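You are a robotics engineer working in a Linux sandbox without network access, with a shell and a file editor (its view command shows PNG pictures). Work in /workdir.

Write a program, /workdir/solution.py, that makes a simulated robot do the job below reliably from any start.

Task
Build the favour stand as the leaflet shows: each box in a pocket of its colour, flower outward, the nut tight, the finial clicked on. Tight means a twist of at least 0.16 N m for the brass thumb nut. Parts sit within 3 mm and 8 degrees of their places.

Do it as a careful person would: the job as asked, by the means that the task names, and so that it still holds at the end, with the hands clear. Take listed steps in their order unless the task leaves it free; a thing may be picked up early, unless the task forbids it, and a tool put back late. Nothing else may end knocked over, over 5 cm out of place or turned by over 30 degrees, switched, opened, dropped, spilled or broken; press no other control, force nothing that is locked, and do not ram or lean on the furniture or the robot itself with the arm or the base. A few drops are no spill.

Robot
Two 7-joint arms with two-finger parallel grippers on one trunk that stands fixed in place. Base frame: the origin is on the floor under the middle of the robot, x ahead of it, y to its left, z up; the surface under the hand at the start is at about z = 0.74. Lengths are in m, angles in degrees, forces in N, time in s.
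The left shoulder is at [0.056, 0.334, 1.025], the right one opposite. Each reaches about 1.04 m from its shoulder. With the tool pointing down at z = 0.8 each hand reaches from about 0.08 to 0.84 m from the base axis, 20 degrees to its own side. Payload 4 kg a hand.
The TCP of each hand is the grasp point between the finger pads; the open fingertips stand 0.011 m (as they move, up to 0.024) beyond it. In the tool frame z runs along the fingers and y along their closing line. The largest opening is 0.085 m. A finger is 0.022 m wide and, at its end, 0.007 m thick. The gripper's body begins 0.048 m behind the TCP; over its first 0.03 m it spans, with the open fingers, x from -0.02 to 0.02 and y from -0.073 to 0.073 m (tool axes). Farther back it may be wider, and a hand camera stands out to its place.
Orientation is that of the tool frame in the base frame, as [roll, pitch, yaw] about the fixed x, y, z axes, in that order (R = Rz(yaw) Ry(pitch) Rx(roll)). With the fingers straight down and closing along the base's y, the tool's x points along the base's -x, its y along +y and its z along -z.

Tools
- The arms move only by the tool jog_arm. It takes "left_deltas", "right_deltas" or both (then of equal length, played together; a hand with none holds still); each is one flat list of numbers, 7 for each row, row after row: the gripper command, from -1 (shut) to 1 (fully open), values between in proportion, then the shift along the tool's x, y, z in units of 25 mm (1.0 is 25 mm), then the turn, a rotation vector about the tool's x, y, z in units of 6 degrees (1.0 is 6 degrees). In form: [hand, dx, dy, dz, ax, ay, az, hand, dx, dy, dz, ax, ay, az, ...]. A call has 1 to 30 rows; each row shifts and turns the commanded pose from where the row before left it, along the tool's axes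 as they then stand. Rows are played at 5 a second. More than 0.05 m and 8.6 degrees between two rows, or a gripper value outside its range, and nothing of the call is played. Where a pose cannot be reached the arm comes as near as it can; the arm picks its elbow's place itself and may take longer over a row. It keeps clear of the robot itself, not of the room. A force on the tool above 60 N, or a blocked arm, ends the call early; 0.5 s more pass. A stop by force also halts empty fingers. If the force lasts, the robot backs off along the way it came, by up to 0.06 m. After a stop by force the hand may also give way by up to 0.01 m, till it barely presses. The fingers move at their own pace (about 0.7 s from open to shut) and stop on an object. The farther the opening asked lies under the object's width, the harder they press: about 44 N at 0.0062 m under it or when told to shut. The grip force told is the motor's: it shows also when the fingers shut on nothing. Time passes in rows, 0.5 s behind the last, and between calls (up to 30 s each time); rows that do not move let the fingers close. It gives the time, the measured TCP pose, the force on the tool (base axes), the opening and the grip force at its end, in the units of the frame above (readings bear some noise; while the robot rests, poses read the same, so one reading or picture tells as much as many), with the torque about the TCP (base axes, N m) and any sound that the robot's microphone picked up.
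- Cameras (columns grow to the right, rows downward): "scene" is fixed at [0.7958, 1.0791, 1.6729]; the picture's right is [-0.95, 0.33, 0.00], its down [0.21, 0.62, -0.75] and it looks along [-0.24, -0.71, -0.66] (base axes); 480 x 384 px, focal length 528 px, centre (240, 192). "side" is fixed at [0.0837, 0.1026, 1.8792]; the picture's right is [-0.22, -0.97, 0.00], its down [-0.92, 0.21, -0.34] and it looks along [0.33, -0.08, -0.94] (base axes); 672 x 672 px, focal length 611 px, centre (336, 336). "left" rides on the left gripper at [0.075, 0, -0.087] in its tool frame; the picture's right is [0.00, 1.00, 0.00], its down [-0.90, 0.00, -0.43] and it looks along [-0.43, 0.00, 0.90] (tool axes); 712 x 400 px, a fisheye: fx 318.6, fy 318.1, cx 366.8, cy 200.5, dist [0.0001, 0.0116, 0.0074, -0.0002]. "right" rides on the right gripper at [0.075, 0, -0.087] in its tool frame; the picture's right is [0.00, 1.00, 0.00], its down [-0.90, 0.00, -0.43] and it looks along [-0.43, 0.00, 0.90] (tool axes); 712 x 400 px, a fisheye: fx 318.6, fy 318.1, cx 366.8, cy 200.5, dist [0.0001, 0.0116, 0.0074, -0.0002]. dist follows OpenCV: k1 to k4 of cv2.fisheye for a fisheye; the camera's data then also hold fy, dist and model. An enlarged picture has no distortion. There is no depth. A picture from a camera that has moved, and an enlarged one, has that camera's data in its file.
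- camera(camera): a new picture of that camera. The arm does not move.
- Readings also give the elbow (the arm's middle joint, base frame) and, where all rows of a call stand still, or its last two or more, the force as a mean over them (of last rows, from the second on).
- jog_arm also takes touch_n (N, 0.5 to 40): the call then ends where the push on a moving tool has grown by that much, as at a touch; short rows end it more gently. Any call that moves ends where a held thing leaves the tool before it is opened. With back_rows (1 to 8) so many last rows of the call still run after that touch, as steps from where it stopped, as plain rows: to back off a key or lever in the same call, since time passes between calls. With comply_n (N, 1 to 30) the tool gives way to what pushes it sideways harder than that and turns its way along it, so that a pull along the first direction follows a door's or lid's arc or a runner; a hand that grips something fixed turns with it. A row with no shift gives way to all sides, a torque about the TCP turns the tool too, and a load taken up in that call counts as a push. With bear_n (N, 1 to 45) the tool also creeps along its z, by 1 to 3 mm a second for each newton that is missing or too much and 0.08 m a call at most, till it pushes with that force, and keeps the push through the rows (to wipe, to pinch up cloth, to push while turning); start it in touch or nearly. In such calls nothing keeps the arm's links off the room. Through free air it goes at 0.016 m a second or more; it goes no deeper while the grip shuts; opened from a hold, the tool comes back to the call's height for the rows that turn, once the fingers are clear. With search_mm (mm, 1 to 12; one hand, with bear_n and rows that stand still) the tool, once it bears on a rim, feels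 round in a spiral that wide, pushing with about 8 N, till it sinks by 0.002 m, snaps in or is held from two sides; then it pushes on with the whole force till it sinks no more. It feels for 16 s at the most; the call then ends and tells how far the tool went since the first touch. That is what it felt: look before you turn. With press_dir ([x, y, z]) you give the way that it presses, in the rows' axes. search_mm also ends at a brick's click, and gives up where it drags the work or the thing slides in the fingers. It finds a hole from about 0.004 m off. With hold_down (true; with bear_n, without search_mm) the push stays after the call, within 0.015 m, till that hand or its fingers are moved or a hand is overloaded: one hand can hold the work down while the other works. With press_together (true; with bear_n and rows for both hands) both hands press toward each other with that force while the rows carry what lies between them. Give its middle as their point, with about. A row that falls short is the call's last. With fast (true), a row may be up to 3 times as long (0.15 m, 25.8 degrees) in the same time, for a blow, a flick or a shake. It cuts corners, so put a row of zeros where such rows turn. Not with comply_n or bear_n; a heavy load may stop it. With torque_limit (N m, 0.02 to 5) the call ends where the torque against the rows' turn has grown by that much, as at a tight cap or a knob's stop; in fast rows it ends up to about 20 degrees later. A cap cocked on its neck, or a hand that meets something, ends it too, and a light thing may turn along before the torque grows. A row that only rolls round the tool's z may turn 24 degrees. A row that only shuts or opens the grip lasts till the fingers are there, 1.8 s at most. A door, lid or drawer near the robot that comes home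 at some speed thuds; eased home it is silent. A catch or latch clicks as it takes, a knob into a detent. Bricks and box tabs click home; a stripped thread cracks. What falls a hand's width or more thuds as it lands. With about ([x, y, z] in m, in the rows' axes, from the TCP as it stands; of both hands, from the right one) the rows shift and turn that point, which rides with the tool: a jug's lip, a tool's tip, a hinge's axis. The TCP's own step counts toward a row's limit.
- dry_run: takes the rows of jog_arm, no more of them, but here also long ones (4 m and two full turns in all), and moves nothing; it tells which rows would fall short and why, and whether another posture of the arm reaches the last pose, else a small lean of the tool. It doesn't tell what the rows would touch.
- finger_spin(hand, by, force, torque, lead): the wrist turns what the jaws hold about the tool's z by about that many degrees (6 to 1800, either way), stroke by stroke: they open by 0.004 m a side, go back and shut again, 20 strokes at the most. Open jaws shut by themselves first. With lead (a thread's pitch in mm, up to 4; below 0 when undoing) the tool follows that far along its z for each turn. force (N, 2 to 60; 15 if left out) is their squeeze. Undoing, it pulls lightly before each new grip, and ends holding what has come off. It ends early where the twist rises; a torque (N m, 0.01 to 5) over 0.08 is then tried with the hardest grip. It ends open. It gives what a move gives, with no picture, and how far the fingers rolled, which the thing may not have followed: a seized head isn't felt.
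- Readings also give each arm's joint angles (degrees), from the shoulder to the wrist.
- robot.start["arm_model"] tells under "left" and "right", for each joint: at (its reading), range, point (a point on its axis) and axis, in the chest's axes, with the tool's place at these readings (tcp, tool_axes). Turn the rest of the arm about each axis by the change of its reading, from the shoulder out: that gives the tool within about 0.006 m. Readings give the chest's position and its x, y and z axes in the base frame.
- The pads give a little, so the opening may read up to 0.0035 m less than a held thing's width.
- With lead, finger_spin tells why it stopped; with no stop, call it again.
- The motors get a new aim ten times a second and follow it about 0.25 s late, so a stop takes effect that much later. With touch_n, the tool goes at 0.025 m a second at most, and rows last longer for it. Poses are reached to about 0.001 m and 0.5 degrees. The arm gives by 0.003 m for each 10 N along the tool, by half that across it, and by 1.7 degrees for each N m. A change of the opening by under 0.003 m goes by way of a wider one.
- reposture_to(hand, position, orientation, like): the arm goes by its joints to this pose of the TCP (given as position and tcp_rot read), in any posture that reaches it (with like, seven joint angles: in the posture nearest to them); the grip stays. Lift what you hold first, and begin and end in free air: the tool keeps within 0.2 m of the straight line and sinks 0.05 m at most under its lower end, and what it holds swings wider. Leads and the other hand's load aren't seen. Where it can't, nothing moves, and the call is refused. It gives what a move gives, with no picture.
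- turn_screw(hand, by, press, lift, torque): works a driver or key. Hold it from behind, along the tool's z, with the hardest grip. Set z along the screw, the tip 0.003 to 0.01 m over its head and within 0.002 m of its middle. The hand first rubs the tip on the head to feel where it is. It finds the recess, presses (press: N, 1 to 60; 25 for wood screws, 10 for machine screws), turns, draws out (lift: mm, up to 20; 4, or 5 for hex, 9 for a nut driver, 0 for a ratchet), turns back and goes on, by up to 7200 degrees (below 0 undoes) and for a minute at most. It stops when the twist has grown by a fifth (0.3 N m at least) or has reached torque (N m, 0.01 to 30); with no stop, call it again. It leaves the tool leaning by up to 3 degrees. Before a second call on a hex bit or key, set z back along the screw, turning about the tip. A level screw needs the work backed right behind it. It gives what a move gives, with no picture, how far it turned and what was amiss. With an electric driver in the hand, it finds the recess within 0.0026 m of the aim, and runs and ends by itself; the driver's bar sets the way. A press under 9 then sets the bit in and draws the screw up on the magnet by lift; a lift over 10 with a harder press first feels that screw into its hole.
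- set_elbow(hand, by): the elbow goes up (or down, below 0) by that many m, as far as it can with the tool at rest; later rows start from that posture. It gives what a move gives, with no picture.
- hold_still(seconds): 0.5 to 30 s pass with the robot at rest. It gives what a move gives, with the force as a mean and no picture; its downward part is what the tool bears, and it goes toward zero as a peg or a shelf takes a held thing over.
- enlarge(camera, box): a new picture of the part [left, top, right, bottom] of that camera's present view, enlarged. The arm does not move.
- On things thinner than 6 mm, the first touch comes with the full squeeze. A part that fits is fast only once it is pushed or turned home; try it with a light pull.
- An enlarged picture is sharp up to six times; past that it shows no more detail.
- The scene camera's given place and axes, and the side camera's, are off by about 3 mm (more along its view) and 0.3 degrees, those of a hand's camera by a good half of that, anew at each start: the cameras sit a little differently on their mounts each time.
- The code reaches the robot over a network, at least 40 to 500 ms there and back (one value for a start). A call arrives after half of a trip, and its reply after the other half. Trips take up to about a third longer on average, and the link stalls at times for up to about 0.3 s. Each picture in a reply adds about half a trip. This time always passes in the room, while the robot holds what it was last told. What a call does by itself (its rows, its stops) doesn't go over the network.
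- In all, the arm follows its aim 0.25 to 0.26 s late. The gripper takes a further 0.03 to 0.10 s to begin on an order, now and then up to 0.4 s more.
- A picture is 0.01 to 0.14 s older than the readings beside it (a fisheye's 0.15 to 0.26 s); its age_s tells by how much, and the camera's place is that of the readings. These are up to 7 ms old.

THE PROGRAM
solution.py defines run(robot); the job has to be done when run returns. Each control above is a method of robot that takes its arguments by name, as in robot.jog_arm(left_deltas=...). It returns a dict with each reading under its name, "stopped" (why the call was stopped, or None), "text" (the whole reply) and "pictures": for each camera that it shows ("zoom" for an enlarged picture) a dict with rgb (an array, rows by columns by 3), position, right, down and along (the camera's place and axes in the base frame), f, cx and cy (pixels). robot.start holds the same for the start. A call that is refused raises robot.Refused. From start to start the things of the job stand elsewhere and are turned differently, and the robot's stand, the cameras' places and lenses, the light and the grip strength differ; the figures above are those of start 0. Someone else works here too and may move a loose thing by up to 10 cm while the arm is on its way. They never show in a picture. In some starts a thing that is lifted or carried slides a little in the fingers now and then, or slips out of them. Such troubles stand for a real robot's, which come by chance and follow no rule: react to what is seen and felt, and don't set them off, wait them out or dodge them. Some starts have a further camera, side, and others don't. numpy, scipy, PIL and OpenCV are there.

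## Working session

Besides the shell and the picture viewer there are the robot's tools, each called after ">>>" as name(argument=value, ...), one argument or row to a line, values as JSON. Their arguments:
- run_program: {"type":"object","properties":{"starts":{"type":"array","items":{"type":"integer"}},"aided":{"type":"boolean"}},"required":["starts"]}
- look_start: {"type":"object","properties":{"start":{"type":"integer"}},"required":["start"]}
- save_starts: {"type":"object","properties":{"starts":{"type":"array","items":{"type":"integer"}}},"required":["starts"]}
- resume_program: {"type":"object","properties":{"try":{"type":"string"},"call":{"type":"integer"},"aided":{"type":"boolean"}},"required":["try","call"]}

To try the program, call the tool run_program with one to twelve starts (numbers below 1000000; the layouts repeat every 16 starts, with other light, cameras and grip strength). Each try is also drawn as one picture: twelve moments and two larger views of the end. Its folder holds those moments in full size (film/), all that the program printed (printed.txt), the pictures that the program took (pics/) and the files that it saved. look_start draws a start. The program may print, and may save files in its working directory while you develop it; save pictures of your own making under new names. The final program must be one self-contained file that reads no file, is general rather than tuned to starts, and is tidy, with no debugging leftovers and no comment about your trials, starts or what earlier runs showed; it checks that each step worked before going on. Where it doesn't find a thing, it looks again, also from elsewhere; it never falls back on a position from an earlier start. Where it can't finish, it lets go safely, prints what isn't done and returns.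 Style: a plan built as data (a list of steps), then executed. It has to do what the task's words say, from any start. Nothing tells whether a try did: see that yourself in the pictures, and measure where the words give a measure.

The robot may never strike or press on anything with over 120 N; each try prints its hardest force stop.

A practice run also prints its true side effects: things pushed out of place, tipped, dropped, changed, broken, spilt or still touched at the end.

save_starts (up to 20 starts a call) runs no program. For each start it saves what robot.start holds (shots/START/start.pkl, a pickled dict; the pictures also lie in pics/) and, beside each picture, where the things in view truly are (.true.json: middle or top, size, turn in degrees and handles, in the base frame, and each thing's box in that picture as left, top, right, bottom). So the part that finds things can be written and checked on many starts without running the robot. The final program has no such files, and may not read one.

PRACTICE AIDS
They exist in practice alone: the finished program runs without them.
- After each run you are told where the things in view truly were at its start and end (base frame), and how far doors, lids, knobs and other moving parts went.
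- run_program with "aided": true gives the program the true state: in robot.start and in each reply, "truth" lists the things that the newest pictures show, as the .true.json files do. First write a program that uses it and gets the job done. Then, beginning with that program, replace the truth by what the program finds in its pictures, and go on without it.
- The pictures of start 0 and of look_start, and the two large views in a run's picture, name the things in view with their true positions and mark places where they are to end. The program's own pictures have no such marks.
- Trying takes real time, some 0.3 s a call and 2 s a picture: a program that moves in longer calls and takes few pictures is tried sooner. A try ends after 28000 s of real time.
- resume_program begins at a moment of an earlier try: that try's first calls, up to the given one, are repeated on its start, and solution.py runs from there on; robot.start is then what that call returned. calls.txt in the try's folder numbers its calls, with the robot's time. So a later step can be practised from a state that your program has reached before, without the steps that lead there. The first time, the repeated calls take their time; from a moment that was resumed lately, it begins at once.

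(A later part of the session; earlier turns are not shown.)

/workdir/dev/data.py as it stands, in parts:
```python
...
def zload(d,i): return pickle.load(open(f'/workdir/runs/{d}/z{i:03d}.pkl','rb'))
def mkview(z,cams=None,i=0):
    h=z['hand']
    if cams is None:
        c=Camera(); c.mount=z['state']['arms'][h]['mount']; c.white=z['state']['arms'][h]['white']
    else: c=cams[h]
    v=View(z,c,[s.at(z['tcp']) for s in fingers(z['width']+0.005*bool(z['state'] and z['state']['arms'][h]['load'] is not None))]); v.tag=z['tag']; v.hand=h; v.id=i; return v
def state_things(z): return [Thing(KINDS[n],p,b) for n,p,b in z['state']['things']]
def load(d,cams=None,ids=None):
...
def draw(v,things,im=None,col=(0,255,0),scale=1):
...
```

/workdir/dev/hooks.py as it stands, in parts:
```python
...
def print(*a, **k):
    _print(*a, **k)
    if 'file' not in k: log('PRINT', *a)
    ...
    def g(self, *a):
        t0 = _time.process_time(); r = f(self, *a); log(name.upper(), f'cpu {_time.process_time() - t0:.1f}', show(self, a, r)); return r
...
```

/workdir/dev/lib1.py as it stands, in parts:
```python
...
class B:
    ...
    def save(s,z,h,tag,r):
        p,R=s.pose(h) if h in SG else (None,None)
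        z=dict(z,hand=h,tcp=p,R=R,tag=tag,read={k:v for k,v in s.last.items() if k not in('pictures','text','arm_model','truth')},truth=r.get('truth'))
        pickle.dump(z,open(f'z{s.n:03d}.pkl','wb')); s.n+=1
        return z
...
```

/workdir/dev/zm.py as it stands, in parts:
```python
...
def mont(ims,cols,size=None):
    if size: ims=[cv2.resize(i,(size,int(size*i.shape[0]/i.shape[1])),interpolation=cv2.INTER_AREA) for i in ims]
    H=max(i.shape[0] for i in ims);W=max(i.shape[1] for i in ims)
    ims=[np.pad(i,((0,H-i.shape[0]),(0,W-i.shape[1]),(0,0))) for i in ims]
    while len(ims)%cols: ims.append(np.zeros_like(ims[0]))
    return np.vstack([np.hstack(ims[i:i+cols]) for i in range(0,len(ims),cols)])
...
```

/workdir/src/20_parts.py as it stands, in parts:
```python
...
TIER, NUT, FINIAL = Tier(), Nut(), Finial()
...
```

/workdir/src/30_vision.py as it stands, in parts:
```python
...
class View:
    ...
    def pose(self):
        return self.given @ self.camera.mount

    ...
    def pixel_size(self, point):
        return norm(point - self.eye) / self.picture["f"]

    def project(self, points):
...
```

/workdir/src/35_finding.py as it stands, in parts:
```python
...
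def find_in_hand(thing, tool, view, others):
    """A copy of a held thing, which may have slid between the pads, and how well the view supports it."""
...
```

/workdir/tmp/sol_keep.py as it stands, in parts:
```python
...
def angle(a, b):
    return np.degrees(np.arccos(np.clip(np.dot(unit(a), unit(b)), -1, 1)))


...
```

```bash
cd /workdir && for s in 37 38 40; do echo == $s; L=$(grep -n "PRINT" runs/019_start$s/log.txt | head -1 | cut -d: -f1); C=$(head -$L runs/019_start$s/log.txt | grep -n CHOOSE | tail -1 | cut -d: -f1); sed -n "$C,$((L))p" runs/019_start$s/log.txt | sed -E 's/\[-?[0-9]+, -?[0-9]+, -?[0-9]+, -?[0-9]+, -?[0-9]+, -?[0-9]+, -?[0-9]+\]//; s/, /,/g; s/ +/ /g' | cut -c1-210; done
```

```text
== 37
483 CHOOSE cpu 0.2 right nut[0.4683,-0.4945,0.7491]t5.8y94 grasp 1 cost 11.0 open 0.046 -> [0.65,0.043,0.91] True
486 . 221 repo r [0.7105,-0.175,0.9532] [0.2,-0.2,0.3] 1 F [0.0,-0.3,-0.2] Tz 0.0 w 0.0425 0.0 
490 . 222 repo r [0.4554,-0.4577,0.8248] [-0.2,-0.1,0.6] 0 F [0.4,0.4,0.4] Tz 0.01 w 0.0425 0.1 
491 . 223 jog_ r 1 [0.4558,-0.4576,0.8246] F [-0.1,-0.2,-0.7] Tz 0.01 w 0.0459 0.0 
491 pic 60 put/pick_up
491 pic 61 put/pick_up
491 fit nut 1 [61] d [0.21,-0.59,-2.62] [-1.6,0.0,-9.4] sup 1.0 28
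491 fit nut 1 [61] d [-0.01,0.31,0.04] [0.0,0.0,-0.1] sup 1.0 28
494 . 226 jog_ r 4 [0.4648,-0.4716,0.8053] F [-0.3,0.1,-0.1] Tz -0.01 w 0.0459 0.1 
496 . 227 jog_ r 4 {'touch_n': 5} [0.4668,-0.4861,0.7683] F [-0.3,-0.3,0.5] Tz -0.03 w 0.0459 0.0 
498 . 228 jog_ r 1 [0.4668,-0.4862,0.7685] F [1.0,0.6,0.5] Tz 0.01 w 0.0194 0.0 
499 . 229 jog_ r 1 [0.4668,-0.4862,0.7685] F [-0.1,0.3,0.5] Tz -0.03 w 0.0463 0.0 
501 . 230 jog_ r 5 [0.4624,-0.4642,0.824] F [0.1,0.6,-0.1] Tz 0.02 w 0.0463 0.0 
501 PRINT Looking again: the fingers did not close on the nut as expected.
== 38
509 CHOOSE cpu 0.3 right nut[0.4931,-0.4355,0.7429]t14.6y-29 grasp 1 cost 13.6 open 0.046 -> [0.614,0.041,0.909] True
520 . 252 repo r [0.4962,-0.4258,0.8271] [-0.0,-0.1,0.2] 3 F [1.4,-0.3,0.1] Tz 0.0 w 0.0463 0.1 
521 . 253 jog_ r 1 [0.4962,-0.4258,0.8269] F [-0.1,-0.7,-1.5] Tz -0.02 w 0.0463 0.1 
521 pic 66 put/pick_up
521 pic 67 put/pick_up
521 fit nut 1 [67] d [1.14,7.98,-0.85] [-0.3,-4.4,-3.4] sup 0.93 28
521 fit nut 1 [67] d [-0.53,-1.22,-0.04] [0.0,-0.0,-2.6] sup 0.76 28
522 . 256 jog_ r 3 [0.4924,-0.4198,0.8062] F [-0.8,-1.1,0.6] Tz -0.02 w 0.0463 0.0 
524 . 257 jog_ r 3 {'touch_n': 5} [0.4929,-0.4255,0.7676] F [0.3,0.0,-0.8] Tz -0.01 w 0.0463 0.1 
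526 . 258 jog_ r 1 [0.493,-0.4256,0.7678] F [0.5,0.5,0.3] Tz 0.01 w 0.0299 35.4 
527 . 259 jog_ r 5 [0.4933,-0.4261,0.8291] F [-0.7,-0.1,-1.1] Tz -0.01 w 0.0299 34.6 
527 PICK_UP cpu 0.1 True nut[0.4945,-0.4279,0.8034]t16.2y148
530 . 260 repo r [0.6121,-0.2203,0.9424] [0.0,0.1,-0.2] 0 F [1.3,0.3,-1.0] Tz 0.0 w 0.0299 35.2 
533 . 261 repo r [0.6065,0.0395,0.9773] [0.1,0.4,-0.4] 0 F [0.0,0.9,-0.8] Tz 0.03 w 0.0299 34.9 
533 pic 68 put/seat_load
533 fit base 12 [68] d [0.14,-1.77,0.0] [0.0,-0.0,-0.1] sup 0.82 97
533 pic 69 put/seat_load
533 hand nut 69 [-9.9,0.8,0.5] [0.0,26.9,1.7] sup 0.9
533 SEAT_LOAD cpu 0.5 False
534 . 264 repo r [0.5567,-0.0451,0.9452] [0.3,-0.5,0.2] 0 F [0.3,-0.2,-0.4] Tz 0.02 w 0.0299 35.1 
536 . 265 repo r [0.4859,-0.1186,0.8367] [-0.3,0.1,-0.2] 0 F [0.7,0.8,-0.5] Tz 0.01 w 0.0299 35.4 
536 pic 70 put/set_aside
536 hand nut 70 [7.9,-0.4,-0.2] [-0.0,-15.6,1.8] sup 0.96
540 . 267 jog_ r 14 {'touch_n': 3} [0.4759,-0.1174,0.776] F [-0.2,-0.4,0.3] Tz -0.01 w 0.0299 35.1 stopped in row 11 (right hand): the force on the tool changed by as much as was asked; the 
541 . 268 jog_ r 1 [0.4761,-0.1175,0.7761] F [0.0,0.1,-1.4] Tz -0.02 w 0.0409 0.0 
543 . 269 jog_ r 5 [0.4685,-0.1136,0.8368] F [0.7,-0.4,0.1] Tz -0.01 w 0.0409 0.0 
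543 SET_ASIDE cpu 0.4 
543 PRINT Looking again: the nut did not go in.
== 40
515 CHOOSE cpu 0.5 right short collar[0.434,-0.4882,0.768]t0.0y86 grasp 0 cost 1.0 open 0.048 -> [0.657,-0.097,0.863] True
519 . 221 repo r [0.3824,-0.301,0.977] [-0.0,-0.4,-0.3] 0 F [-0.1,-0.1,-1.2] Tz 0.01 w 0.0409 0.0 
521 . 222 repo r [0.4455,-0.4424,0.8301] [0.3,-0.1,-0.2] 0 F [-0.7,0.1,0.6] Tz 0.0 w 0.0409 0.0 
522 . 223 jog_ r 1 [0.4455,-0.4424,0.8301] F [0.4,-0.3,-0.4] Tz -0.04 w 0.0481 0.0 
522 pic 55 put/pick_up
522 pic 56 put/pick_up
522 fit short collar 1 [56] d [-0.25,0.45,-0.72] [1.9,-1.1,9.7] sup 0.66 57
522 fit short collar 1 [56] d [-0.18,-0.34,-0.07] [0.0,-0.0,-5.1] sup 0.8 58
525 . 226 jog_ r 3 [0.4391,-0.4537,0.8151] F [-0.6,0.1,-0.3] Tz -0.02 w 0.0481 0.0 
527 . 227 jog_ r 4 {'touch_n': 5} [0.4343,-0.4812,0.7852] F [-0.5,0.5,1.2] Tz 0.03 w 0.0481 0.1 
529 . 228 jog_ r 1 [0.4349,-0.4813,0.7857] F [0.2,-0.4,0.4] Tz -0.01 w 0.0317 24.5 
530 . 229 jog_ r 5 [0.4352,-0.4819,0.8453] F [-0.6,0.3,-0.3] Tz -0.01 w 0.0317 24.9 
530 PICK_UP cpu 0.2 True short collar[0.4341,-0.4888,0.8275]t0.1y171
532 . 230 repo r [0.4353,-0.4805,0.966] [0.2,-0.0,0.6] 0 F [0.6,-0.2,-0.7] Tz -0.01 w 0.0317 24.8 
536 . 231 repo r [0.6497,-0.095,0.986] [-0.3,0.2,-0.2] 0 F [0.3,-0.2,-1.2] Tz 0.0 w 0.0317 24.8 
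536 pic 57 put/seat_load
536 fit base 11 [57] d [-0.32,0.24,-0.0] [-0.0,-0.0,0.0] sup 0.98 41
536 pic 58 put/seat_load
536 hand short collar 58 [-0.7,1.0,1.0] [0.1,6.0,0.4] sup 0.78
538 . 234 jog_ r 3 [0.6507,-0.095,0.9876] F [0.1,0.1,0.1] Tz 0.01 w 0.0317 24.5 
542 . 235 jog_ r 10 {'touch_n': 4} [0.6521,-0.095,0.9368] F [1.8,-0.5,2.8] Tz 0.02 w 0.0317 25.3 
544 . 236 jog_ r 10 {'touch_n': 4} [0.6516,-0.0947,0.9353] F [0.4,0.7,1.4] Tz -0.01 w 0.0317 24.6 stopped in row 2 (right hand): the force on the tool changed by as much as was asked; the 
544 LOWER cpu 0.0 False err [0.94,0.2,32.64]
545 . 237 jog_ r 4 [0.6496,-0.0938,0.9868] F [-0.2,-0.5,-0.8] Tz -0.02 w 0.0317 24.7 
545 pic 59 put/seat_load
545 fit base 11 [59] d [0.1,0.09,0.0] [-0.0,-0.0,-0.0] sup 0.97 63
545 pic 60 put/seat_load
545 hand short collar 60 [-0.7,-0.2,-0.8] [0.0,-2.1,-0.5] sup 0.99
548 . 240 jog_ r 2 [0.651,-0.0943,0.9873] F [-0.2,0.9,-0.5] Tz 0.0 w 0.0317 24.6 
552 . 241 jog_ r 10 {'touch_n': 4} [0.6516,-0.0946,0.9318] F [2.4,-0.2,-0.3] Tz -0.01 w 0.0317 25.1 
553 . 242 jog_ r 10 {'touch_n': 4} [0.6518,-0.0948,0.9225] F [0.5,0.1,-0.3] Tz -0.03 w 0.0317 25.1 stopped in row 2 (right hand): the force on the tool changed by as much as was asked; the 
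553 LOWER cpu 0.0 False err [-0.05,0.01,20.23]
555 . 243 jog_ r 5 [0.6495,-0.0956,0.989] F [-0.1,-0.2,-0.5] Tz 0.01 w 0.0317 24.7 
555 pic 61 put/seat_load
555 fit base 11 [61] d [0.39,-0.01,0.0] [0.0,-0.0,0.0] sup 0.95 57
555 pic 62 put/seat_load
555 hand short collar 62 [-0.7,-0.5,-0.2] [-0.0,-1.0,-0.6] sup 0.88
557 . 246 jog_ r 2 [0.6499,-0.0955,0.9885] F [-0.6,0.0,-0.6] Tz -0.01 w 0.0317 24.8 
562 . 247 jog_ r 10 {'touch_n': 4} [0.6509,-0.0952,0.9338] F [-0.6,1.5,-0.6] Tz 0.03 w 0.0317 25.1 
564 . 248 jog_ r 10 {'touch_n': 4} [0.6521,-0.0949,0.9225] F [-0.6,2.0,0.0] Tz -0.04 w 0.0317 25.0 stopped in row 2 (right hand): the force on the tool changed by as much as was asked; the 
564 LOWER cpu 0.0 False err [0.2,0.29,20.1]
566 . 249 jog_ r 5 [0.6517,-0.0972,0.9864] F [-0.4,-1.2,0.4] Tz -0.04 w 0.0317 25.0 
566 SEAT_LOAD cpu 0.5 False
569 . 250 repo r [0.4808,-0.0439,1.0206] [-0.6,0.6,0.1] 1 F [-0.2,-0.6,0.5] Tz 0.04 w 0.0317 25.2 
572 . 251 repo r [0.4275,0.0487,0.8465] [0.5,-0.1,-0.0] 1 F [0.9,0.2,0.0] Tz 0.04 w 0.0317 24.8 
572 pic 63 put/set_aside
572 hand short collar 63 [1.0,0.6,-0.3] [0.3,1.2,0.8] sup 0.87
577 . 253 jog_ r 13 {'touch_n': 3} [0.4269,0.0487,0.7858] F [0.6,0.0,-0.1] Tz -0.01 w 0.0317 24.1 stopped in row 10 (right hand): the force on the tool changed by as much as was asked; the 
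578 . 254 jog_ r 1 [0.4269,0.0487,0.7857] F [-0.9,0.5,-1.3] Tz 0.0 w 0.0428 0.0 
580 . 255 jog_ r 4 [0.3957,0.0667,0.8338] F [-0.2,-0.1,0.3] Tz -0.01 w 0.0428 0.1 
580 SET_ASIDE cpu 0.5 
580 PRINT Looking again: the short collar did not go in.
```

```bash
cd /workdir && cat dev/zm.py; grep -E "FOUND|CHOOSE|PICK_UP|hand nut|LOWER|CONFIRM" runs/019_start37/log.txt | awk '$1>500' | cut -c1-200 | head -12; dev/py dev/zm.py runs/019_start37 2 500 60 61
```

```text
import pickle,sys,glob,numpy as np,cv2
from PIL import Image
def mont(ims,cols,size=None):
    if size: ims=[cv2.resize(i,(size,int(size*i.shape[0]/i.shape[1])),interpolation=cv2.INTER_AREA) for i in ims]
    H=max(i.shape[0] for i in ims);W=max(i.shape[1] for i in ims)
    ims=[np.pad(i,((0,H-i.shape[0]),(0,W-i.shape[1]),(0,0))) for i in ims]
    while len(ims)%cols: ims.append(np.zeros_like(ims[0]))
    return np.vstack([np.hstack(ims[i:i+cols]) for i in range(0,len(ims),cols)])
if __name__=='__main__':
    d=sys.argv[1]; cols=int(sys.argv[2]); size=int(sys.argv[3]); ims=[]
    for k in sys.argv[4:]:
        z=pickle.load(open(f'{d}/z{int(k):03d}.pkl','rb')); im=z['rgb'].copy()
        cv2.putText(im,f"{k} {z.get('tag','')}",(5,25),0,0.8,(255,0,0),2); ims.append(im)
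    Image.fromarray(mont(ims,cols,size)).save('tmp/m.png')
555 FOUND 6 cpu 5.7 nut[0.523, -0.466, 0.7487]t5.7y83 pink box[0.4364, -0.145, 0.771]t0.0y19 pink box[0.4975, -0.3612, 0.771]t0.0y65 pink box[0.3622, -0.2289, 0.7662]t16.1y-99 pink box[0.392, -0.0102,
555 CHOOSE cpu 0.2 right nut[0.523, -0.466, 0.7487]t5.7y83 grasp 1 cost 10.1 open 0.046 -> [0.65, 0.044, 0.91] True
578 PICK_UP cpu 0.1 True nut[0.5225, -0.4661, 0.8056]t0.0y-66
583    hand nut 77 [0.4, 0.2, -1.4] [-0.2, -4.1, 0.2] sup 1.0
594 LOWER cpu 0.0 True err [0.48, -1.47, 0.73]
597 CONFIRM cpu 0.0 nut[0.65, 0.043, 0.915]t0.4y-15 misfit [0.4, 0.4]
761 FOUND 5 cpu 5.3 pink box[0.4364, -0.1449, 0.771]t0.0y19 pink box[0.4976, -0.3609, 0.771]t0.0y65 pink box[0.3621, -0.2289, 0.7661]t15.7y-99 pink box[0.392, -0.0101, 0.771]t0.0y-85 finial[0.3863, -0
913 FOUND 5 cpu 5.8 pink box[0.4974, -0.361, 0.771]t0.0y64 pink box[0.4364, -0.145, 0.771]t0.0y19 pink box[0.3618, -0.2289, 0.766]t16.1y-98 pink box[0.3918, -0.0101, 0.771]t0.0y-84 finial[0.3861, -0.0
1036 FOUND 5 cpu 6.5 pink box[0.4975, -0.3611, 0.7709]t0.0y65 pink box[0.362, -0.2289, 0.7657]t16.0y-98 pink box[0.4366, -0.1449, 0.771]t0.0y19 pink box[0.392, -0.0099, 0.7709]t0.0y-84 finial[0.3863, 
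1254 FOUND 5 cpu 5.9 pink box[0.4975, -0.361, 0.771]t0.0y64 pink box[0.4364, -0.145, 0.7709]t0.0y19 pink box[0.3619, -0.2288, 0.7658]t15.7y-98 pink box[0.3921, -0.0102, 0.771]t0.0y-85 finial[0.3864, -
1358 FOUND 5 cpu 5.8 pink box[0.4364, -0.145, 0.771]t0.0y19 pink box[0.4974, -0.3611, 0.771]t0.0y65 pink box[0.3617, -0.229, 0.7658]t15.7y-98 pink box[0.3919, -0.0101, 0.7709]t0.0y-84 finial[0.3862, -
1461 FOUND 5 cpu 6.1 pink box[0.4364, -0.1449, 0.771]t0.0y19 pink box[0.3617, -0.2288, 0.7659]t15.8y-98 pink box[0.4974, -0.361, 0.771]t0.0y65 pink box[0.392, -0.0101, 0.771]t0.0y-85 finial[0.3863, -0
```

View /workdir/tmp/m.png

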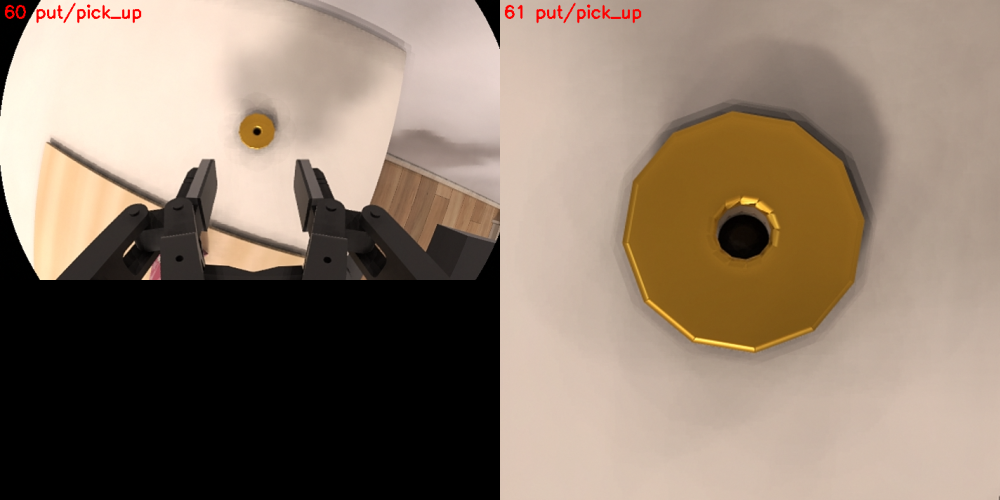

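```bash
cd /workdir && grep -E "PRINT|fit base|CHOOSE|hand nut|LOWER|CONFIRM|fit nut" runs/019_start38/log.txt | awk '$1>543 && $1<1100' | sed -E 's/\[[0-9]+(, [0-9]+){6,}\]/[..]/' | cut -c1-150
```

```text
584    fit base 12 [..] d [-0.25, 0.09, 0.0] [-0.0, -0.0, 0.2] sup 0.82 1252
584 CHOOSE cpu 0.6 left nut[0.4809, -0.1186, 0.7558]t2.4y92 grasp 0 cost 5.9 open 0.046 -> [0.614, 0.04, 0.909] True
598    fit nut 1 [84] d [0.56, 1.27, -1.53] [-2.3, 0.4, -7.8] sup 0.88 28
598    fit nut 1 [84] d [0.46, 0.48, 0.05] [0.0, -0.0, 0.8] sup 0.92 28
608    fit base 12 [85] d [-0.53, 0.76, 0.0] [-0.0, -0.0, -0.4] sup 0.84 106
608    hand nut 86 [-0.3, 1.3, -1.2] [0.7, -1.1, 0.1] sup 0.9
617 LOWER cpu 0.0 True err [1.58, 1.89, 1.97]
619    fit nut 1 [87] d [0.89, 1.05, 1.61] [0.8, -1.0, 0.4] sup 0.84 33
619 CONFIRM cpu 0.0 nut[0.6147, 0.0413, 0.9154]t1.6y120 misfit [2.1, 1.6]
622    fit base 13 [88] d [0.26, -0.19, -0.0] [0.0, -0.0, -0.1] sup 0.86 129
670    fit nut 1 [89] d [0.0, 0.0, 0.0] [0.0, 0.0, 0.0] sup 0.0 0
670 PRINT Looking again: the nut is not down and tight.
715    fit base 13 [..] d [0.19, -0.73, 0.0] [-0.0, 0.0, 0.4] sup 0.62 1352
715    fit base 1 [..] d [-1.94, 0.03, 1.62] [-0.0, -0.0, 0.1] sup 0.47 1073
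715    fit base 13 [..] d [0.22, -0.66, 0.0] [-0.0, 0.0, -0.2] sup 0.62 1352
726    fit base 13 [102] d [0.48, 0.89, -0.0] [-0.0, -0.0, -0.2] sup 0.47 127
726 PRINT Looking again: the stand is not where it was.
766    fit base 13 [..] d [0.03, 0.26, 0.0] [0.0, 0.0, -0.0] sup 0.58 1348
766    fit base 1 [..] d [-1.73, 0.31, 1.34] [0.0, -0.0, 0.1] sup 0.49 1067
766    fit base 13 [..] d [0.02, -0.68, 0.0] [0.0, 0.0, -0.2] sup 0.59 1348
780    fit base 13 [115] d [0.64, 0.32, 0.0] [-0.0, -0.0, -0.2] sup 0.49 127
780 PRINT Looking again: the stand is not where it was.
819    fit base 13 [..] d [-0.0, -0.21, 0.0] [-0.0, 0.0, 0.1] sup 0.61 1347
819    fit base 1 [..] d [-1.77, -0.08, 1.57] [-0.0, -0.0, 0.1] sup 0.48 1065
819    fit base 13 [..] d [0.08, -0.45, 0.0] [-0.0, 0.0, -0.2] sup 0.61 1347
832    fit base 13 [128] d [0.63, 0.46, -0.0] [0.0, -0.0, -0.3] sup 0.48 131
832 PRINT Looking again: the stand is not where it was.
872    fit base 13 [..] d [0.21, -0.32, 0.0] [0.0, 0.0, 0.0] sup 0.6 1351
872    fit base 1 [..] d [-1.49, -0.03, 1.59] [0.0, 0.0, 0.1] sup 0.48 1064
872    fit base 13 [..] d [0.02, -0.81, 0.0] [-0.0, 0.0, -0.1] sup 0.6 1351
884    fit base 13 [141] d [0.2, 1.25, -0.0] [-0.0, -0.0, -0.3] sup 0.52 131
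```

```bash
cd /workdir && dev/lg 019_start38 608 671 v | sed -E 's/\[-?[0-9]+,-?[0-9]+,-?[0-9]+,-?[0-9]+,-?[0-9]+,-?[0-9]+,-?[0-9]+\]//' | head -24; dev/py dev/zm.py runs/019_start38 2 600 87 89 88 102
```

```text
608 . 307 repo l [0.6142,0.0395,0.974] [0.1,0.2,-0.1] 0  F [-0.2,0.0,-1.1] Tz -0.02 w 0.0291 33.0 
608 fit base 12 [85] d [-0.53,0.76,0.0] [-0.0,-0.0,-0.4] sup 0.84 106
608 hand nut 86 [-0.3,1.3,-1.2] [0.7,-1.1,0.1] sup 0.9
609 . 310 jog_ l 2 [0.6144,0.0393,0.9732]  F [0.1,0.1,-1.4] Tz 0.02 w 0.0291 32.8 
611 . 311 jog_ l 8 {'touch_n': 4} [0.6144,0.0394,0.9551]  F [0.1,0.6,0.1] Tz 0.0 w 0.0291 32.7 stopped in row 6 (left hand): the force on the tool c
616 . 312 jog_ l 4 {'bear_n': 6,'search_mm': 3} [0.6159,0.0406,0.9354]  F [0.7,0.2,0.3] Tz -0.01 w 0.0291 32.9 stopped in row 4 (left hand): it sank
617 . 313 jog_ l 4 {'touch_n': 4} [0.616,0.0407,0.9354]  F [0.3,-0.7,0.8] Tz -0.02 w 0.0291 32.6 stopped in row 4 (left hand): the force on the tool
617 LOWER True err [1.58,1.89,1.97]
617 SEAT_LOAD True
618 . 314 jog_ l 1 [0.616,0.0407,0.9353]  F [0.0,0.2,-0.7] Tz 0.01 w 0.0404 0.1 
619 . 315 jog_ l 4 [0.6165,0.0404,0.9947]  F [0.2,0.7,0.7] Tz -0.01 w 0.0404 0.1 
619 fit nut 1 [87] d [0.89,1.05,1.61] [0.8,-1.0,0.4] sup 0.84 33
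619 CONFIRM nut[0.6147,0.0413,0.9154]t1.6y120 misfit [2.1,1.6]
620 . 317 repo l [0.6132,0.0402,0.9764] [-0.6,-0.1,0.3] 0  F [-0.6,0.1,0.4] Tz -0.03 w 0.0404 0.0 
622 . 318 jog_ l 1 [0.614,0.0408,0.9762]  F [-0.9,-0.5,-0.2] Tz -0.02 w 0.0451 0.0 
622 fit base 13 [88] d [0.26,-0.19,-0.0] [0.0,-0.0,-0.1] sup 0.86 129
623 . 320 hold l [0.6139,0.0408,0.9762]  F [0.0,0.2,0.3] Tz 0.01 w 0.0451 0.0 
624 . 321 hold l [0.6139,0.0408,0.9762]  F [-0.4,-1.0,0.2] Tz 0.0 w 0.0451 0.1 
626 . 322 jog_ l 4 {'touch_n': 5} [0.6138,0.0403,0.9351]  F [0.2,-0.7,-0.8] Tz -0.01 w 0.0451 0.0 
627 . 323 jog_ l 1 [0.6147,0.0397,0.9352]  F [2.7,-1.8,0.3] Tz 0.02 w 0.0292 8.8 
630 . 324 jog_ l 15 {'bear_n': 4,'torque_limit': 0.1} [0.5886,0.0998,0.8724]  F [-1.7,-2.3,1.2] Tz -0.08 w 0.0266 0.1 stopped in row 9 (left hand)
632 . 325 fing l [0.5896,0.1024,0.8727]  F [0.4,0.0,0.5] Tz -0.03 w 0.0003 26.9 the grip shut on nothing {'fingers rolled': 0.0,'strokes': 0}
633 . 326 jog_ l 1 [0.5896,0.1024,0.8727]  F [-0.3,-0.7,-0.1] Tz 0.0 w 0.0003 27.6 
640 . 327 jog_ l 30 {'torque_limit': 0.24} [0.5896,0.1023,0.8725]  F [0.6,0.0,-0.8] Tz 0.02 w 0.0003 26.7 
```

View /workdir/tmp/m.png

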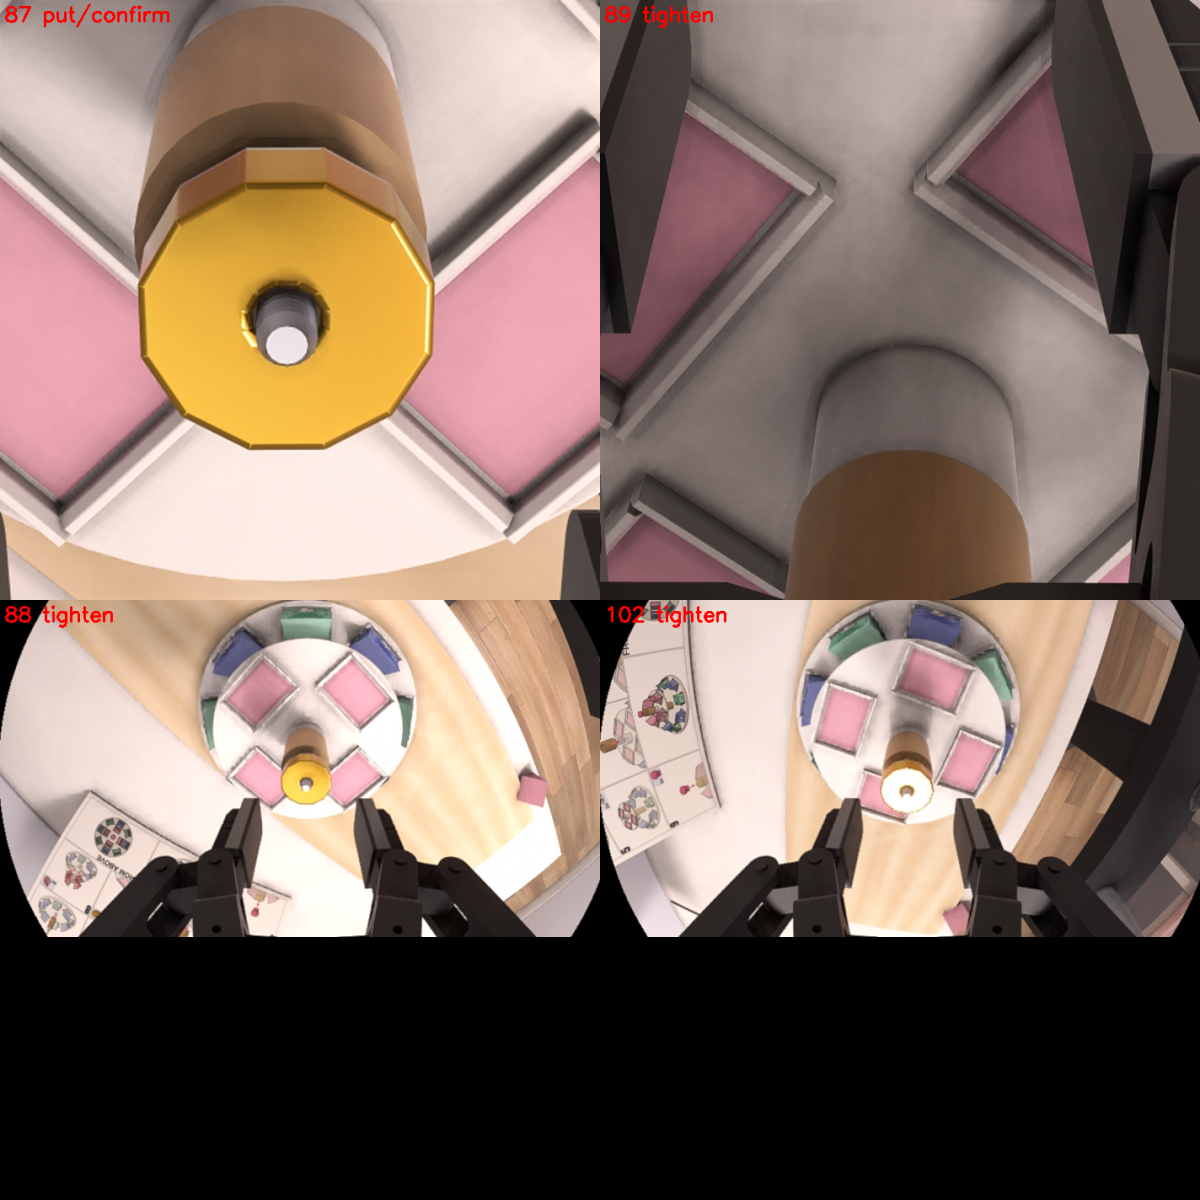

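```bash
cd /workdir && grep -E "\. 32[2-5] " runs/019_start38/log.txt | cut -c1-330; grep -A3 -E "^ *324\b" runs/019_start38/calls.txt | cut -c1-600; for s in 34 36 37 38 39 40; do echo $s; grep -B1 -E "'bear_n': 4" runs/019_start$s/log.txt | cut -c1-180 | head -5; done
```

```text
626    . 322 jog_ l 4 {'touch_n': 5} [0.6138, 0.0403, 0.9351]   [27, 48, 0, 51, 0, 79, 108] F [0.2, -0.7, -0.8] Tz -0.01 w 0.0451 0.0  
627    . 323 jog_ l 1  [0.6147, 0.0397, 0.9352]   [27, 48, 0, 51, 0, 79, 108] F [2.7, -1.8, 0.3] Tz 0.02 w 0.0292 8.8  
630    . 324 jog_ l 15 {'bear_n': 4, 'torque_limit': 0.1} [0.5886, 0.0998, 0.8724]   [4, 71, -74, 50, 62, 103, 172] F [-1.7, -2.3, 1.2] Tz -0.08 w 0.0266 0.1 stopped in row 9 (left hand): the held thing left the tool; the commanded pose is now the  
632    . 325 fing l   [0.5896, 0.1024, 0.8727]   [4, 71, -74, 50, 62, 103, 172] F [0.4, 0.0, 0.5] Tz -0.03 w 0.0003 26.9 the grip shut on nothing {'fingers rolled': 0.0, 'strokes': 0}
324 630.4 s jog_arm
325 632.4 s finger_spin
326 633.2 s jog_arm
327 639.7 s jog_arm
34
615    . 288 jog_ r 1  [0.4639, 0.0408, 0.9357]   [41, 37, -2, 73, 1, 68, 91] F [0.3, 0.1, 0.1] Tz -0.01 w 0.0287 7.7  
620    . 289 jog_ r 15 {'bear_n': 4, 'torque_limit': 0.1} [0.4654, 0.0394, 0.9342]   [62, 40, 37, 75, -24, 71, -69] F [0.8, -1.0, 3.8] Tz 0.02 w 0.0287 8.0  
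36
576    . 284 jog_ r 1  [0.4155, -0.0601, 0.9345]   [36, 25, -1, 96, 0, 59, 67] F [-2.5, -1.3, -0.1] Tz 0.02 w 0.0288 12.2  
581    . 285 jog_ r 15 {'bear_n': 4, 'torque_limit': 0.1} [0.4153, -0.0593, 0.9333]   [63, 28, 38, 97, -19, 61, -92] F [-3.9, -0.5, 4.3] Tz 0.03 w 0.0288 11.7  
37
615    . 285 jog_ l 1  [0.6507, 0.044, 0.9355]   [25, 54, 0, 39, 0, 85, 94] F [0.2, 0.4, 0.4] Tz -0.02 w 0.0287 3.7  
618    . 286 jog_ l 15 {'bear_n': 4, 'torque_limit': 0.1} [0.6367, 0.0763, 0.8945]   [11, 64, -46, 38, 39, 94, 174] F [-4.4, 15.8, -7.8] Tz 0.01 w 0.0264 0.0 stopped in row 9 (left
--
781    . 336 jog_ l 1  [0.6513, 0.0446, 0.9377]   [25, 54, 0, 39, 0, 85, 98] F [2.6, -1.3, 0.3] Tz 0.01 w 0.03 6.8  
784    . 337 jog_ l 15 {'bear_n': 4, 'torque_limit': 0.1} [0.6302, 0.0717, 0.876]   [10, 66, -50, 39, 41, 94, 172] F [-1.9, 8.5, -6.1] Tz 0.22 w 0.0268 2.4 stopped in row 9 (left h
38
627    . 323 jog_ l 1  [0.6147, 0.0397, 0.9352]   [27, 48, 0, 51, 0, 79, 108] F [2.7, -1.8, 0.3] Tz 0.02 w 0.0292 8.8  
630    . 324 jog_ l 15 {'bear_n': 4, 'torque_limit': 0.1} [0.5886, 0.0998, 0.8724]   [4, 71, -74, 50, 62, 103, 172] F [-1.7, -2.3, 1.2] Tz -0.08 w 0.0266 0.1 stopped in row 9 (left
39
512    . 247 jog_ r 1  [0.4653, -0.0609, 0.9365]   [32, 29, -1, 87, 1, 62, 71] F [-1.1, 0.8, -1.2] Tz 0.0 w 0.029 4.8  
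517    . 248 jog_ r 15 {'bear_n': 4, 'torque_limit': 0.1} [0.4649, -0.0594, 0.9351]   [58, 33, 39, 89, -22, 65, -88] F [-1.9, 0.9, 3.6] Tz 0.02 w 0.0291 6.3  
40
740    . 329 jog_ r 1  [0.6573, -0.097, 0.9355]   [21, 51, 0, 46, 0, 82, 78] F [1.6, -0.6, -0.3] Tz 0.02 w 0.0288 12.6  
745    . 330 jog_ r 15 {'bear_n': 4, 'torque_limit': 0.1} [0.657, -0.0948, 0.9346]   [32, 53, 32, 47, -25, 84, -89] F [0.9, 2.2, 3.5] Tz 0.04 w 0.0288 13.1  
```

```bash
cd /workdir && cat > tmp/v1.py <<'EOF'
from data import *
from zm import mont
from PIL import Image
d=sys.argv[1]; ims=[]
for i in map(int,sys.argv[2:]):
    z=zload(d,i); T=state_things(z); ld=z['state']['arms'][z['hand']]['load']; v=mkview(z)
    im=v.picture['rgb'].copy()
    if ld is not None:
        t=T[ld]; g,s=find_in_hand(t,z['tcp'],mkview(z),[o for o in T if o is not t])
        im=draw(v,[t],im,(255,0,0)); im=draw(v,[g],im,(0,255,0)); print(i,s,angle(g.pose[:3,2],[0,0,1]),angle(t.pose[:3,2],[0,0,1]))
    cv2.putText(im,f"{i} {z['tag']}",(5,25),0,0.7,(255,0,0),2); ims.append(im)
Image.fromarray(mont(ims,min(len(ims),3),440)).save('tmp/m.png')
EOF
dev/py tmp/v1.py 019_start38 67 69 70
```

```text
69 0.9034993897105387 27.0297567850017 0.13634750110962096
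70 0.9642857142857143 15.687084075598856 0.13075382437880512
```

View /workdir/tmp/m.png

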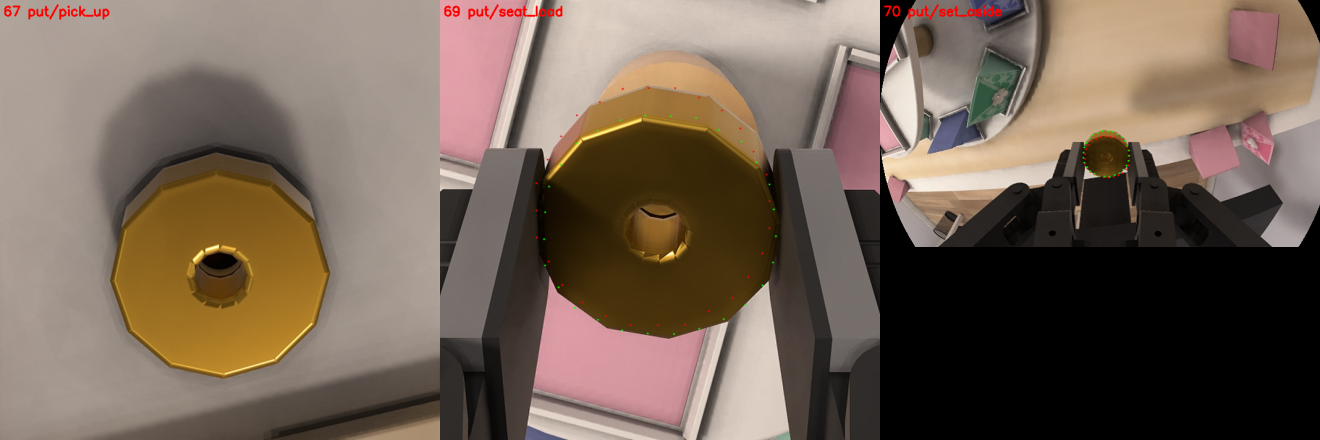

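```bash
cd /workdir && cat > tmp/nutset.py <<'EOF'
from data import *
from zm import mont
from PIL import Image
S=[]
for f in sorted(glob.glob('runs/01[5-9]_*/z*.pkl')):
    z=pickle.load(open(f,'rb'))
    if not z['state'] or z.get('model')=='fisheye' : continue
    T=state_things(z); nut=[t for t in T if t.kind is NUT]
    if not nut: continue
    v=mkview(z); p=v.project(nut[0].middle)
    if norm(p-v.size/2)<0.25*v.size[0] and norm(nut[0].middle-v.eye)<0.2 and not nut[0].built and ('pick_up' in z['tag'] or 'seat_load' in z['tag']) and v.pixel_size(nut[0].middle)*v.size[0]<0.075:
        S.append((f,z))
print(len(S)); pickle.dump(S,open('tmp/nutset.pkl','wb'))
ims=[]
for k,(f,z) in enumerate(S):
    im=cv2.resize(z['rgb'],(220,220),interpolation=cv2.INTER_AREA); cv2.putText(im,f"{k} {f[5:8]}_{f.split('start')[1][:-4]} {z['tag'][4:5]}",(2,14),0,0.45,(255,0,0),1); ims.append(im)
Image.fromarray(mont(ims,6)).save('tmp/m.png')
EOF
dev/py tmp/nutset.py
```

```text
29
```

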